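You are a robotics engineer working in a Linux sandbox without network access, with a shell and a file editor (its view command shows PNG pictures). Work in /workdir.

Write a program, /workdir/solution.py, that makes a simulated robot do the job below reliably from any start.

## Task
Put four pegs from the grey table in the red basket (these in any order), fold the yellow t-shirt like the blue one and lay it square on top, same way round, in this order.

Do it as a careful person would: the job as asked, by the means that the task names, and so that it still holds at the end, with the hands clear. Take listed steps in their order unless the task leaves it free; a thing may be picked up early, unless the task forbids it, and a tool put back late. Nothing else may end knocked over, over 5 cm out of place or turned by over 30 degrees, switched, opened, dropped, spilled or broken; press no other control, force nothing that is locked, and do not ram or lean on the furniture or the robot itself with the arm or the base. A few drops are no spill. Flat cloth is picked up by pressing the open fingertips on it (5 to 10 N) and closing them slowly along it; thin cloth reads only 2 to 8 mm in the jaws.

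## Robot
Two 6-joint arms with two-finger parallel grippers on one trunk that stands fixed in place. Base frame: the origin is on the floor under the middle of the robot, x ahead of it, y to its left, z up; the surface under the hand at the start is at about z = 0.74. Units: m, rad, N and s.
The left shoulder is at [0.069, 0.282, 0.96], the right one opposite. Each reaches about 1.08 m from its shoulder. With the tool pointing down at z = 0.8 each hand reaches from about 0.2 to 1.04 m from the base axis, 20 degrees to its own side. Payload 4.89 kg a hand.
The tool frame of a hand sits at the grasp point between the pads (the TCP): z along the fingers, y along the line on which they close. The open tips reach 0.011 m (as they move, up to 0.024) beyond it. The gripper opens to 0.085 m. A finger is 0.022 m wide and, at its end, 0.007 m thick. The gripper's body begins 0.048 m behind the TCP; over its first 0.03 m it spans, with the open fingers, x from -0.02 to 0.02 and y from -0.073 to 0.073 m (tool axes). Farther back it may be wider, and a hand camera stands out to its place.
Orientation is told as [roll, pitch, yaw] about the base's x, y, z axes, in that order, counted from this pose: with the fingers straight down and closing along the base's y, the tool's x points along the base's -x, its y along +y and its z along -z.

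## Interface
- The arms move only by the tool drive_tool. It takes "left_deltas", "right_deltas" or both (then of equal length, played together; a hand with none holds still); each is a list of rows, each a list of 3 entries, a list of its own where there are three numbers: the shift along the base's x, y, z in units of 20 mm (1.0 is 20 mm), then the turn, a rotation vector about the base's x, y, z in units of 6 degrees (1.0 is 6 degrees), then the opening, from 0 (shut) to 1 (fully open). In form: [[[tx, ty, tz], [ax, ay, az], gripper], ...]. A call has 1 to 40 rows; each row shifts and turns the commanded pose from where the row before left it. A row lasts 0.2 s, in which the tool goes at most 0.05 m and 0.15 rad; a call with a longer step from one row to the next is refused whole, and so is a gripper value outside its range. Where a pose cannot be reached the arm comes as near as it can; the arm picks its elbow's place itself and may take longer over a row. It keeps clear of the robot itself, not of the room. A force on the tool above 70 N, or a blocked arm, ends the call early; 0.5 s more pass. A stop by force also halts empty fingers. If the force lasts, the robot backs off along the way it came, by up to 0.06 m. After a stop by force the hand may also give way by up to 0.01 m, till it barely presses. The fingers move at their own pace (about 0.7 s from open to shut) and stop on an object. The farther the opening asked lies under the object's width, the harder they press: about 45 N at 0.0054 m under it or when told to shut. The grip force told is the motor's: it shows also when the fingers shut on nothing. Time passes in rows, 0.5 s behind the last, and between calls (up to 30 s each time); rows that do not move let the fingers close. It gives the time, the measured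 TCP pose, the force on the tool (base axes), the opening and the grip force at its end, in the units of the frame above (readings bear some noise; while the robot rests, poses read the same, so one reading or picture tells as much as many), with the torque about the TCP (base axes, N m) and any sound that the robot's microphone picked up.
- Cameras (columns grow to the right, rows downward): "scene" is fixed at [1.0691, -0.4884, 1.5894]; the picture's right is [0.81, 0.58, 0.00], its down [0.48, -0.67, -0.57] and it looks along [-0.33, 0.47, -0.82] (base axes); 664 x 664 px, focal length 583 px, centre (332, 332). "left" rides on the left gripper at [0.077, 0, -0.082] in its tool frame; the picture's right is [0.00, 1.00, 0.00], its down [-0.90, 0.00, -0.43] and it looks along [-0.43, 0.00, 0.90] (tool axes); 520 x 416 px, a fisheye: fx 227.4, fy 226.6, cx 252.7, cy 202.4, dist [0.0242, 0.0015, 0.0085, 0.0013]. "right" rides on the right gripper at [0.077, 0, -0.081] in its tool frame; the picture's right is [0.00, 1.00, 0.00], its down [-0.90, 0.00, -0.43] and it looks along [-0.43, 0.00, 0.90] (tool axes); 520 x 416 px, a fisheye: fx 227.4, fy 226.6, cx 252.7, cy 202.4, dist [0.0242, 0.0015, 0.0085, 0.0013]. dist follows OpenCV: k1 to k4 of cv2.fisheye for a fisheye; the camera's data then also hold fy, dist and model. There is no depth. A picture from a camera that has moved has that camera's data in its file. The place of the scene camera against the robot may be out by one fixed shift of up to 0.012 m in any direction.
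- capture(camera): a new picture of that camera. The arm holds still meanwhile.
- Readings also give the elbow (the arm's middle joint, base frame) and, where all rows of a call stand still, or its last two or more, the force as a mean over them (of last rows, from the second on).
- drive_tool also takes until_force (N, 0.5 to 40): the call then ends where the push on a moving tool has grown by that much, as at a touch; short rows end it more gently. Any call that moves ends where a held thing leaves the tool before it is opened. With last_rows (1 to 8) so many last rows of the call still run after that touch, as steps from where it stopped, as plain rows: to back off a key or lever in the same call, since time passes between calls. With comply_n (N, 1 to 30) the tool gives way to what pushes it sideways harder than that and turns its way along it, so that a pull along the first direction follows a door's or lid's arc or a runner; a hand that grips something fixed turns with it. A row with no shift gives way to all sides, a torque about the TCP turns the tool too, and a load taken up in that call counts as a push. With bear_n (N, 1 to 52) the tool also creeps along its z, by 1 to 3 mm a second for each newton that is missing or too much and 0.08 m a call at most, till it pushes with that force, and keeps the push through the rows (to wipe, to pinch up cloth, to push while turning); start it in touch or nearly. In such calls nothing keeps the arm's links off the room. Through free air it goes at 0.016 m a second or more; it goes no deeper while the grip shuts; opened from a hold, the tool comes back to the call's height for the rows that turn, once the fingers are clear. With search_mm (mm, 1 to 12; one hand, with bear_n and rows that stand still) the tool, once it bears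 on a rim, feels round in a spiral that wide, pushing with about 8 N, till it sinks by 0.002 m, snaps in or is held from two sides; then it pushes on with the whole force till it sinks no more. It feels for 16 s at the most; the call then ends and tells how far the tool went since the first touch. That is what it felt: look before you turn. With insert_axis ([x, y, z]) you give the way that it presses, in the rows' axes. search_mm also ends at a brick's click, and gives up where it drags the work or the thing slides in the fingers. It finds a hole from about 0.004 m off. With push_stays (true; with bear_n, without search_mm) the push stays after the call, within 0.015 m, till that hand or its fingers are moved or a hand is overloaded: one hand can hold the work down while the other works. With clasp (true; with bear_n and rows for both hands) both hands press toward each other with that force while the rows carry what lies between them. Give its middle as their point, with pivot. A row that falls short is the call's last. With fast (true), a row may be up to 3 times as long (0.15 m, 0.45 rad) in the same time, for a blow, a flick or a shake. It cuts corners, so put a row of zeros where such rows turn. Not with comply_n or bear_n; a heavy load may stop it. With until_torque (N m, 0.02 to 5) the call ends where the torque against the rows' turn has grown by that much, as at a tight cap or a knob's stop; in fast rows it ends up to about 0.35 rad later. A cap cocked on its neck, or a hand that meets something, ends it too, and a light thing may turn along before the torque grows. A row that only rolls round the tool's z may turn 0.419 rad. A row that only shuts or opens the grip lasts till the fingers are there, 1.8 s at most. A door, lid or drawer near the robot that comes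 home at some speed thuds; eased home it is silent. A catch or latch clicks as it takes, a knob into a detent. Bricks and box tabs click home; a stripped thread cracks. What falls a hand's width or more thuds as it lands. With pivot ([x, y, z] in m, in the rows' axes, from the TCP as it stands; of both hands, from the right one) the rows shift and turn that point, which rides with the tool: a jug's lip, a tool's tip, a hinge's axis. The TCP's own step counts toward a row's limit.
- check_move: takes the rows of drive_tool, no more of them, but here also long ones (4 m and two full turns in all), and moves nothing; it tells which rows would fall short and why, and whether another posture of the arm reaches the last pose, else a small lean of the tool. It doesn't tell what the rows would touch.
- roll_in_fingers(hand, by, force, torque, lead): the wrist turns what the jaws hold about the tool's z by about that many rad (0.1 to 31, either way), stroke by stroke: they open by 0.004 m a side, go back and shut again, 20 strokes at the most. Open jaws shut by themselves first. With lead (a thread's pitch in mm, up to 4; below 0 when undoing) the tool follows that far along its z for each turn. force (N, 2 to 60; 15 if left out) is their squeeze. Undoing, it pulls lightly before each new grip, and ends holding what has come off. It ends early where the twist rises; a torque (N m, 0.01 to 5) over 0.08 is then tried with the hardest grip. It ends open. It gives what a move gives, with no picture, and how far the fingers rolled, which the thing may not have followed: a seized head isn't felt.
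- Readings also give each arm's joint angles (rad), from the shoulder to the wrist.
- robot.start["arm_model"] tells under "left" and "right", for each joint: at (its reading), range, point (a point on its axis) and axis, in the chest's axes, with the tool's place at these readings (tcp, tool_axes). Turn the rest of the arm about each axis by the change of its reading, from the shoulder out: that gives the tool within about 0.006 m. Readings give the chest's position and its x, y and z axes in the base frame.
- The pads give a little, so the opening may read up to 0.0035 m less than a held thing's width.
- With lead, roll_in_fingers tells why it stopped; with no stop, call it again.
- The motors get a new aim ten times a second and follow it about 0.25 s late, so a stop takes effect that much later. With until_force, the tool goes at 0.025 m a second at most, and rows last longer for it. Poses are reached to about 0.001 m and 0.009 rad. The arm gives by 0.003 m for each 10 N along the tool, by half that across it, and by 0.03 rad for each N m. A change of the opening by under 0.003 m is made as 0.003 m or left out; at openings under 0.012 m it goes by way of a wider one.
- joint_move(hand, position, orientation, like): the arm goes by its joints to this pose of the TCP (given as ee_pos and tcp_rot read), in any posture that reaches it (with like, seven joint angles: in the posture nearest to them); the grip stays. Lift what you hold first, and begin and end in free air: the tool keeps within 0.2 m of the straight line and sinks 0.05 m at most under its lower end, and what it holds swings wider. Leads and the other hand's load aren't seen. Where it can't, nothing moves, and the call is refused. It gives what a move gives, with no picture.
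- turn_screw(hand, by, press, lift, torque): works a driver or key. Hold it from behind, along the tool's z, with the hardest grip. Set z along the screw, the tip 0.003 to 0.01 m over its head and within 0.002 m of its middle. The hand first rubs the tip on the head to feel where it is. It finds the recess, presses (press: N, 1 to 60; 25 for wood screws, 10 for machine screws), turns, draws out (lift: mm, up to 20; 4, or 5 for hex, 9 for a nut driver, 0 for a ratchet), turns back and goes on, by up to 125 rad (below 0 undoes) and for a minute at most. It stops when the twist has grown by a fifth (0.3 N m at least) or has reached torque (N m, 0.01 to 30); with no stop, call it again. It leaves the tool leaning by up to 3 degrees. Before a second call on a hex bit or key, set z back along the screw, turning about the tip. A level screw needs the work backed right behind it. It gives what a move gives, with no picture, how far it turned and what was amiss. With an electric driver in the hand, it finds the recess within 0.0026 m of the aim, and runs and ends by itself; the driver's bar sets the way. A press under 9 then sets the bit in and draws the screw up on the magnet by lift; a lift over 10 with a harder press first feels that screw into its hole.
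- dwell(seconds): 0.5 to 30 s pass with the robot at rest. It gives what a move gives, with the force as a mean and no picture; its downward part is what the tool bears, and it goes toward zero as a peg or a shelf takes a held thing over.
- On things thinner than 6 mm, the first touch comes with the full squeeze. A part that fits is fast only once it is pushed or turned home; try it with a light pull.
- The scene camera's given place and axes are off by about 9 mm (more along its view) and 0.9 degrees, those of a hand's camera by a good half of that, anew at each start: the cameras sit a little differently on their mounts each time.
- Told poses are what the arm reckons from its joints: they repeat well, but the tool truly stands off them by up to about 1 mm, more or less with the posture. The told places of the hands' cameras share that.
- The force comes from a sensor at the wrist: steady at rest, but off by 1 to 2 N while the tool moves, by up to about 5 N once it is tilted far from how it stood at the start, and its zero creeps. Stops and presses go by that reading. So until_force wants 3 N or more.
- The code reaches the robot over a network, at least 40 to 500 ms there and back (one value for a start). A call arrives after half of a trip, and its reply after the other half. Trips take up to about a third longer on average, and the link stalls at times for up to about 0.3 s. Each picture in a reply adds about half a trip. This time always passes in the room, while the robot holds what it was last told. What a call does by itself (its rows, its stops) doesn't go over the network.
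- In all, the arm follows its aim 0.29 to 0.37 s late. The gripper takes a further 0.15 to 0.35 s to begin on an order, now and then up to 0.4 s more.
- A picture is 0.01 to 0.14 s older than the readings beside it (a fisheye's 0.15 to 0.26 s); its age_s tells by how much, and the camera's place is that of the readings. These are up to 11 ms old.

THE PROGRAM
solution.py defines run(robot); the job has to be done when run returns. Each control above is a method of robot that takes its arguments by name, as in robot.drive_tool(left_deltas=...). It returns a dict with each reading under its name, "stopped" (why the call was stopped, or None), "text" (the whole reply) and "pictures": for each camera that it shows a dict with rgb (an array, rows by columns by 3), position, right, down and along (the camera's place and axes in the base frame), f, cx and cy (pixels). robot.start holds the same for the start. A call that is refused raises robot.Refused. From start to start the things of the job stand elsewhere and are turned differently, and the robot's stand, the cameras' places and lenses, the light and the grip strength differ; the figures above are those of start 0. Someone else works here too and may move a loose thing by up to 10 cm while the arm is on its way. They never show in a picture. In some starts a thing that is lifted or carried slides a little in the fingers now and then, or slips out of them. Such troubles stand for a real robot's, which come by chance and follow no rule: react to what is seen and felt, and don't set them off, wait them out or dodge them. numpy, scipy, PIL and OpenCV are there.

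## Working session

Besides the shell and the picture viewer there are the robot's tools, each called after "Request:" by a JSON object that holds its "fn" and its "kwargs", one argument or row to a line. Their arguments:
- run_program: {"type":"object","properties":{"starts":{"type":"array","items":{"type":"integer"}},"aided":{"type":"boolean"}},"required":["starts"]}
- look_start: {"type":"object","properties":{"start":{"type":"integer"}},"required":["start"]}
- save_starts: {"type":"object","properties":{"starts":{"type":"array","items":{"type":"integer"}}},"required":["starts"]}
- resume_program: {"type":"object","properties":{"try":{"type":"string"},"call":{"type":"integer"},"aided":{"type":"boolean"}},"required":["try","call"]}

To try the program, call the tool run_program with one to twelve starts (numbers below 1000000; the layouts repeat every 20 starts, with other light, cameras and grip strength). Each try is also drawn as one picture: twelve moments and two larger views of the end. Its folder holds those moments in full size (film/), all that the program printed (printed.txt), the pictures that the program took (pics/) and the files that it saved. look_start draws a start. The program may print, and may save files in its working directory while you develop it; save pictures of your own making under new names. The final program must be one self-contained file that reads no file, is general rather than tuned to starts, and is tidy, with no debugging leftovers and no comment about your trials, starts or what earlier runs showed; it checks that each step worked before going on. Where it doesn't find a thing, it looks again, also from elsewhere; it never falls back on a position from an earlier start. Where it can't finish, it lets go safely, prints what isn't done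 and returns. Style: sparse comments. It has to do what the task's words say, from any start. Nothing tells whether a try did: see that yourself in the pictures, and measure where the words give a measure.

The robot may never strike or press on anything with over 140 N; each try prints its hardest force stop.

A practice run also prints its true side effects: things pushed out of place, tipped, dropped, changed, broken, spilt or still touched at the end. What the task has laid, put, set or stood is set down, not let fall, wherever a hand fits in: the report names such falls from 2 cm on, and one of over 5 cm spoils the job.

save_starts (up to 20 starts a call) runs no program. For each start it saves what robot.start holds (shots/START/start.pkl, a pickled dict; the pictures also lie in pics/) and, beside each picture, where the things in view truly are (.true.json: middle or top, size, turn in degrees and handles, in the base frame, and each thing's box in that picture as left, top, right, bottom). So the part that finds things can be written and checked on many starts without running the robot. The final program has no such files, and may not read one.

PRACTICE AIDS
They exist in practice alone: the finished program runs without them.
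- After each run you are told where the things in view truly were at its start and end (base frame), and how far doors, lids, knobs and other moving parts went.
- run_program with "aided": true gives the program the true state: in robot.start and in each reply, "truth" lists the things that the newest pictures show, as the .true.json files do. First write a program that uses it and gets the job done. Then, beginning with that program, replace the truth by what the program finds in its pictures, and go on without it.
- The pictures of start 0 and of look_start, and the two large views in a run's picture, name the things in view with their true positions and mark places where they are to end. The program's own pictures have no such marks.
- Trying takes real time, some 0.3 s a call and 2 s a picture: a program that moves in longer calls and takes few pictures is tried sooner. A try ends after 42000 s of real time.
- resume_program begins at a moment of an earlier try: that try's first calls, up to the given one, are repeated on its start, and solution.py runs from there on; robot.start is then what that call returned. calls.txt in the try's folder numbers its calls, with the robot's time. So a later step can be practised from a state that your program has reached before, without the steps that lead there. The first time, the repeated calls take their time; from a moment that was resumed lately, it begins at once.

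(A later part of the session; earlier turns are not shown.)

View /workdir/pics/a.png

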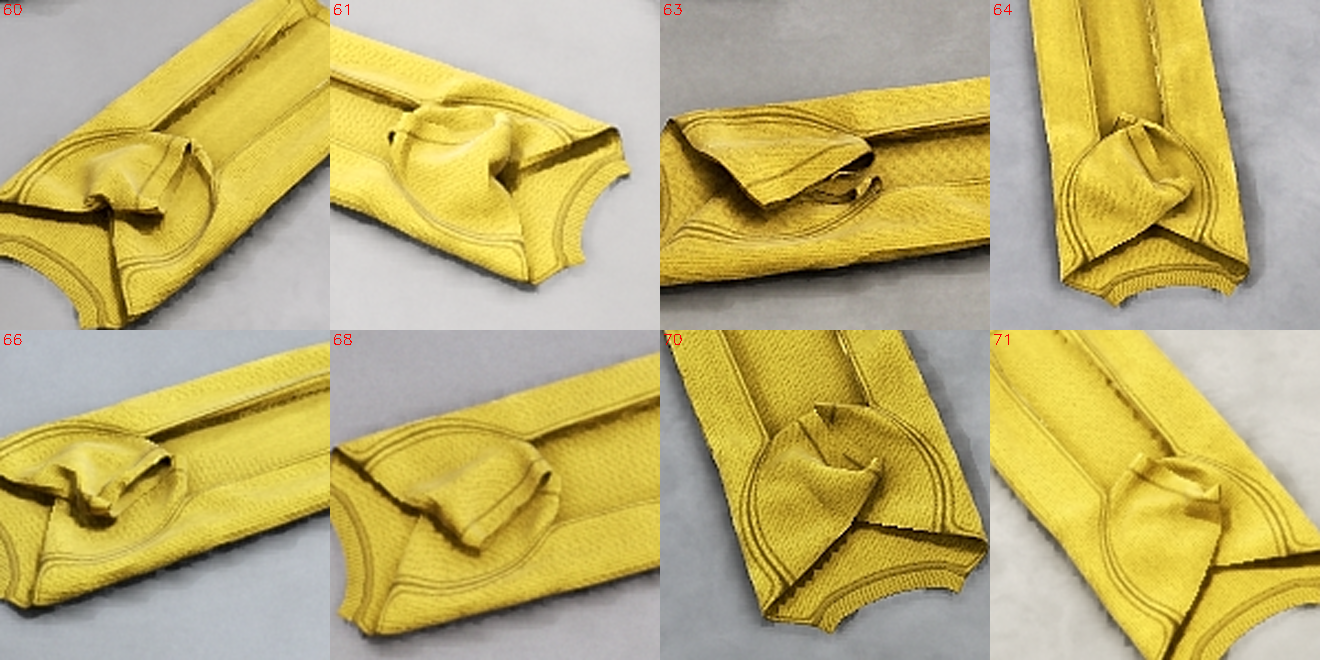

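```bash
cd /workdir && cp dev/cloth.py dev/cloth_011.py && cat dev/build.py && cat dev/sim.py && cat dev/res.py && grep -h -E "turned|hanging|laid" runs/010_start4[0-3]/log.txt | cut -c1-150 | head -24
```

```text
import sys,re
src=open('/workdir/dev/main.py').read()+open('/workdir/dev/cloth.py').read()
if 'final' in sys.argv: src=''.join(l for l in src.splitlines(True) if not l.rstrip().endswith('#dev'))
else: src+=open('/workdir/dev/dev.py').read()+open('/workdir/dev/variants.py').read()
open('/workdir/solution.py','w').write(src); compile(src,'solution.py','exec'); print(len(src.splitlines()),'lines')
"""offline stand-in: python3 dev/sim.py START [-v] [basket=dx,dy] [slip=n] [peg=dx,dy]"""
import sys,os,pickle,json,numpy as np,cv2
sys.path.insert(0,'/workdir/dev')
from mock import links,clear,DOWN,Rot
exec(open('/workdir/dev/cam.py').read())
OPT=dict(a.split('=') for a in sys.argv if '=' in a)
def rect(c,yaw,a,b):
    u=np.array([np.cos(np.radians(yaw)),np.sin(np.radians(yaw))]); v=np.array([-u[1],u[0]])
    return np.array([c+i*a/2*u+j*b/2*v for i,j in((1,1),(1,-1),(-1,-1),(-1,1))])
def dense(P): return np.vstack([np.linspace(a,b,max(2,int(np.linalg.norm(a-b)/0.004))) for a,b in zip(P,np.roll(P,-1,0))])
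def tipl(g): return np.interp(g,[0.02,0.04,0.06,0.085],[0.024,0.0225,0.019,0.011])
class Sim:
    class Refused(Exception): pass
    def __init__(s,n):
        s.start=pickle.load(open(f'/workdir/shots/{n}/start.pkl','rb')); s.r=dict(s.start); rng=np.random.default_rng(n)
        th=[t for c in('scene','left','right') for t in json.load(open(f'/workdir/shots/{n}/pics/000_{c}.true.json'))['things']]
        s.pegs=[]
        for t in th:
            if t['name']=='peg' and all(np.hypot(*(q[0]-t['centre'][:2]))>.005 for q in s.pegs): s.pegs.append([np.array(t['centre'][:2]),t['yaw'],0.756])
        s.basket=np.array([.725,.27]); s.pile=np.array([.716,-.39])
        half=[(.626,.136),(.83,.136),(.815,.175),(.888,.216),(.94,.13),(.978,.048),(.968,0)]
        P=np.array(half+[(x,-y) for x,y in half[::-1]])+(0,-.05); im=np.zeros((1300,1300),np.uint8); cv2.fillPoly(im,[np.round(P*1000+(0,650)).astype(np.int32)],1)
        s.cloth=(np.argwhere(im)[:,::-1]-(0,650))/1000; s.cz=.743
        s.p={h:np.array(s.r[h+'_ee_pos']) for h in('left','right')}; s.R={h:DOWN.copy() for h in s.p}; s.g={h:.085 for h in s.p}; s.n=0; s.held={}; s.grabs=0
        s.err={c:np.r_[rng.normal(0,.003,3),rng.normal(0,.005,3)]*(2 if c=='scene' else 1) for c in('left','right','scene')}; print({c:np.round(e,4) for c,e in s.err.items()})
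    def tip(s,h): return s.p[h]+tipl(s.g[h])*s.R[h][:,2]
    def support(s,q):
        if np.all(abs(q[:2]-s.basket)<(.055,.07)): return .748 if np.all(abs(q[:2]-s.basket)<(.03,.03)) else .79
        return .78 if np.all(abs(q[:2]-s.pile)<.08) else .74
    def drive_tool(s,left_deltas=None,right_deltas=None,until_force=None,**k):
        rows={'left':left_deltas,'right':right_deltas}; n=len(left_deltas or right_deltas); assert 1<=n<=40
        if left_deltas and right_deltas: assert len(left_deltas)==len(right_deltas)
        mx={h:0 for h in rows}; cl=(9,); low=(9,); r=dict(s.r); stop=None; lets=[]
        for i in range(n):
            C={}
            for h in rows:
                if rows[h]:
                    t,w,g=rows[h][i]; t=np.array(t)*.02; w=np.radians(np.array(w)*6)
                    assert np.linalg.norm(t)<=.05 and np.linalg.norm(w)<=.15 and 0<=g<=1,(t,w,g)
                    s.p[h]=s.p[h]+t; s.R[h]=Rot.from_rotvec(w).as_matrix()@s.R[h]; s.g[h]=g*.085; q=s.tip(h)
                    yaw=np.degrees(np.arctan2(-s.R[h][0,1],s.R[h][1,1]))
                    if until_force and q[2]<s.support(q): stop='touch'
                    if g==1 and not until_force and q[2]<s.cz and np.linalg.norm(s.cloth-q[:2],axis=1).min()<.005:
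                        R=Rot.from_rotvec(w).as_matrix()[:2,:2]; s.cloth=(s.cloth-(q-t)[:2])@R.T+q[:2]
                    if g==0 and h not in s.held and q[2]<.76:
                        for pg in s.pegs:
                            if np.linalg.norm(pg[0]-q[:2])<.012: s.held[h]=('peg',pg,pg[1]-yaw); s.grabs+=1; print('  grab peg off',np.round(pg[0]-q[:2],4),round((pg[1]-yaw+90)%180-90,1)); break
                        else:
                            if np.linalg.norm(s.cloth-q[:2],axis=1).min()<.005: s.held[h]=('cloth',q.copy(),yaw); s.grabs+=1
                        if s.grabs==1 and 'basket' in OPT: s.basket=s.basket+eval(OPT.pop('basket'))
                    if h in s.held and s.held[h][0]=='peg': s.held[h][1][:]=[q[:2],yaw+s.held[h][2],q[2]+.012]
                    slip=h in s.held and str(s.grabs)==OPT.get('slip') and q[2]>.80
                    if h in s.held and (g>0 or slip):
                        k=s.held.pop(h)
                        if slip: stop='slipped'; OPT.pop('slip')
                        if k[0]=='peg': print('  peg left at',np.round(q,3),round(k[1][1])); k[1][2]=.756
                        elif not slip: lets.append((k[1],q,yaw-k[2]))
                D,C[h]=links(h,s.p[h],s.R[h]); mx[h]=max(mx[h],D)
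                for nm in('cam','link','box','w1','w2','w3'):
                    c=C[h][nm]; q=min(c[:2],key=lambda q:q[2])
                    if q[0]>0.56: low=min(low,(q[2]-c[2]-.74,h,nm))
            cl=min(cl,clear(C['left'],C['right']))
            if stop: break
        if lets:
            a=np.mean([l[0][:2] for l in lets],0); b=np.mean([l[1][:2] for l in lets],0); print('  cloth',[(np.round(l[0],3),np.round(l[1],3)) for l in lets])
            if lets[0][1][2]>.785 and np.linalg.norm(a-b)>.2:
                R=Rot.from_euler('z',lets[0][2],degrees=True).as_matrix()[:2,:2]; s.cloth=(s.cloth-a)@R.T+b; s.cz=.795
            elif np.linalg.norm(a-b)>.03:
                d=(a-b)/np.linalg.norm(a-b); o=(s.cloth-(a+b)/2)@d+(.009 if abs(d[1])>.5 else .013); s.cloth=s.cloth-2*np.maximum(o,0)[:,None]*d; s.cz+=.004
        for h in rows:
            r[h+'_ee_pos']=list(s.p[h]); r[h+'_tcp_rot']=list(Rot.from_matrix(s.R[h]@DOWN).as_euler('xyz')); r[h+'_ft_force']=[0,0,6. if s.tip(h)[2]<0.748+.012*(s.cz>.75) else 0]
            r[h+'_finger_gap']=s.g[h] if h not in s.held else .021 if s.held[h][0]=='peg' else .004
        r['clock']=round(r['clock']+n*.2+.7,1); r['stopped']=stop; s.r=r; s.n+=1
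        flag='!!' if max(mx.values())>.812 or cl[0]<.02 or low[0]<.005 else '  '
        if flag=='!!' or '-v' in sys.argv: print(f"{flag} call {s.n} t={r['clock']} n={n} reach L{mx['left']:.3f} R{mx['right']:.3f} clear {cl[0]:.3f} {cl[1:]} low {low[0]:.3f} {low[1:]} at {np.round(s.tip('left'),3)} {np.round(s.tip('right'),3)}")
        return r
    def capture(s,camera):
        s.n+=1; pic=dict(s.start['pictures'][camera])
        if camera!='scene':
            R=s.R[camera]; a=np.radians(25.4); pic.update(position=list(s.p[camera]+R@[.077,0,-.082]),right=list(R[:,1]),down=list(R@[-np.cos(a),0,-np.sin(a)]),along=list(R@[-np.sin(a),0,np.cos(a)]))
        C=np.array([pic['right'],pic['down'],pic['along']]).T; e=s.err[camera]; C2=C@Rot.from_rotvec(e[3:]).as_matrix()
        true=dict(pic,position=pic['position']+C@e[:3],right=C2[:,0],down=C2[:,1],along=C2[:,2])
        im=np.full(pic['rgb'].shape,165,np.uint8)
        def draw(P,z,col,line=False):
            P=dense(P); uv=project(true,np.c_[P,np.full(len(P),z)]); uv=uv[np.isfinite(uv).all(1)]
            if len(uv)>2:
                uv=[np.round((uv-.5)*16).astype(np.int32)]
                cv2.polylines(im,uv,True,col,1,cv2.LINE_AA,4) if line else cv2.fillPoly(im,uv,col,cv2.LINE_8,4)
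        m=np.zeros((1300,1300),np.uint8); ij=np.round(s.cloth*1000+(0,650)).astype(int); m[ij[:,1],ij[:,0]]=1
        c=max(cv2.findContours(cv2.morphologyEx(m,cv2.MORPH_CLOSE,np.ones((3,3))),0,2)[0],key=len)[:,0]
        items=[((c-(0,650))/1000,s.cz,(220,190,60)),(rect(s.basket,94,.14,.11),.79,(210,55,45)),(rect(s.pile,1,.178,.163),.772,(40,80,150))]
        items+=[(rect(q[0],q[1],.084,.022),q[2]-.004,(110,50,150)) for q in s.pegs]
        for P,z,col in sorted(items,key=lambda t:t[1]):
            draw(P,z,col)
            if col==(40,80,150):
                for r in(.03,.04): draw(np.array([s.pile+(.08-r*np.sin(a),1.2*r*np.cos(a)) for a in np.linspace(0,np.pi,9)]),.778,(25,50,100),True)
        pic['rgb']=im*(camera!='scene' or 'blind' not in OPT); s.r=dict(s.r,clock=s.r['clock']+.3); return {'pictures':{camera:pic}}
    def check_move(s,left_deltas=None,right_deltas=None):
        h='left' if left_deltas else 'right'; t,w,g=(left_deltas or right_deltas)[0]
        D=links(h,s.p[h]+np.array(t)*.02,Rot.from_rotvec(np.radians(np.array(w)*6)).as_matrix()@s.R[h])[0]
        return {'text':'ok'} if D<.817 else {'text':'short',h+' hand would fall short':1}
    def dwell(s,seconds): return s.r
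if __name__=='__main__':
    os.makedirs(d:='/tmp/start'+OPT.get('variant','x'),exist_ok=True); os.chdir(d); ns={}; exec(compile(open('/workdir/solution.py').read(),'solution.py','exec'),ns); m=Sim(int(sys.argv[1])); ns['run'](m); print('clock',m.r['clock'],'calls',m.n)
# res.py runprefix starts [k] : result views (close top view, side view) per start
import sys,glob,os,json
argv=sys.argv; sys.argv=['x']
exec(open('/workdir/dev/tv.py').read().split("if __name__")[0])
H=int(os.environ.get('H',290)); tiles=[]
for s in argv[2].split(','):
    fs=sorted(glob.glob(f'/workdir/runs/{argv[1]}_start{s}/pics/*.png'))
    J=[json.load(open(f[:-4]+'.json')) for f in fs]
    tops=[f for f,j in zip(fs,J) if f.endswith('right.png') and j['position'][2]>1.08 and j['position'][1]<-.3 and j['position'][0]>.65 and int(os.path.basename(f)[:3])>150 and abs(j['position'][2]-1.112)<.012]
    sides=[f for f,j in zip(fs,J) if f.endswith('left.png') and j['along'][1]<-.7]
    for k,f in enumerate(tops[:1] if len(argv)<4 else tops):
        box=(.6,.84,-.49,-.25); res=.24/H; im=grid(top_view(load(f),.79,box,res),box,res); cv2.putText(im,f's{s}.{k}',(40,H-6),0,0.5,(0,255,0)); tiles.append(im)
    if len(argv)<4 and sides:
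        p=load(sides[-1]); u=project(p,[[.715,-.36,.78]])[0]; im=cv2.getRectSubPix(p['rgb'],(90,150),tuple(map(float,u))); tiles[-1]=np.hstack([tiles[-1],cv2.resize(im,(int(H*.6),H),interpolation=cv2.INTER_CUBIC)])
per=int(os.environ.get('PER',3))
while len(tiles)%per: tiles.append(tiles[0]*0)
cv2.imwrite('/workdir/pics/a.png',np.vstack([np.hstack(tiles[i:i+per]) for i in range(0,len(tiles),per)])[...,::-1])
[1242] turned: | 218.1 l[ 0.8793 -0.0343 0.7705] g0.0016 F0.6 r[0.6522 0.0031 0.7547] g0.0035 F-0.6
[1832] turned: | 248.9 l[ 0.6484 -0.0932 0.7557] g0.0043 F0.3 r[ 0.8777 -0.0689 0.7719] g0.0023 F1.4
[2610] turned: | 281.2 l[0.6749 0.0061 0.7668] g0.0023 F2.4 r[ 0.6715 -0.0956 0.7683] g0.0039 F1.9
[3697] laid: | 326.3 l[0.5795 0.4803 0.9995] g0.0850 F0.3 r[ 0.6549 -0.3683 0.7948] g0.0062 F2.0
[1104] turned: | 214.9 l[ 0.8748 -0.028 0.7711] g0.0021 F0.4 r[6.517e-01 4.000e-04 7.565e-01] g0.0027 F-2.0
[1748] turned: | 245.6 l[ 0.6508 -0.0998 0.7564] g0.0027 F-0.5 r[ 0.8792 -0.0674 0.7722] g0.0021 F0.3
[2237] turned: | 273.5 l[0.6669 0.0048 0.7686] g0.0027 F0.7 r[ 0.6691 -0.1063 0.769 ] g0.0027 F1.3
[3248] laid: | 319.5 l[0.5791 0.4794 0.9993] g0.0853 F0.3 r[ 0.6646 -0.3692 0.7954] g0.0048 F2.5
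[1458] turned: | 215.2 l[ 0.8812 -0.0343 0.7743] g0.0031 F-0.1 r[6.522e-01 6.000e-04 7.567e-01] g0.0028 F1.4
[2015] turned: | 243.6 l[ 0.6511 -0.095 0.7553] g0.0043 F1.5 r[ 0.8808 -0.0613 0.7729] g0.0019 F-0.1
[2726] turned: | 275.5 l[0.6725 0.004 0.7684] g0.0031 F2.7 r[ 0.6753 -0.0951 0.7688] g0.0031 F1.1
[3901] hanging: | 335.1 l[0.8061 0.0118 0.9497] g0.0084 F0.7 r[ 0.8169 -0.0824 0.9506] g0.0077 F-1.0
[4138] laid: | 341.5 l[ 0.6602 -0.32 0.7941] g0.0084 F1.4 r[ 0.6619 -0.415 0.7939] g0.0077 F-0.6
[1263] turned: | 205.1 l[ 0.8805 -0.0331 0.7711] g0.0020 F0.6 r[0.6525 0.0014 0.7559] g0.0032 F1.9
[1936] turned: | 235.3 l[ 0.6488 -0.0951 0.7558] g0.0036 F0.1 r[ 0.873 -0.0683 0.7726] g0.0020 F-0.6
[2385] turned: | 261.6 l[0.6771 0.0143 0.7679] g0.0032 F0.8 r[ 0.6764 -0.1064 0.7686] g0.0024 F0.2
[3595] hanging: | 322.8 l[0.7944 0.0101 0.9497] g0.0072 F-0.4 r[ 0.807 -0.0853 0.9505] g0.0076 F-1.2
[3831] laid: | 329.3 l[ 0.6502 -0.3209 0.7937] g0.0072 F0.6 r[ 0.6525 -0.4169 0.7938] g0.0076 F-0.6
```

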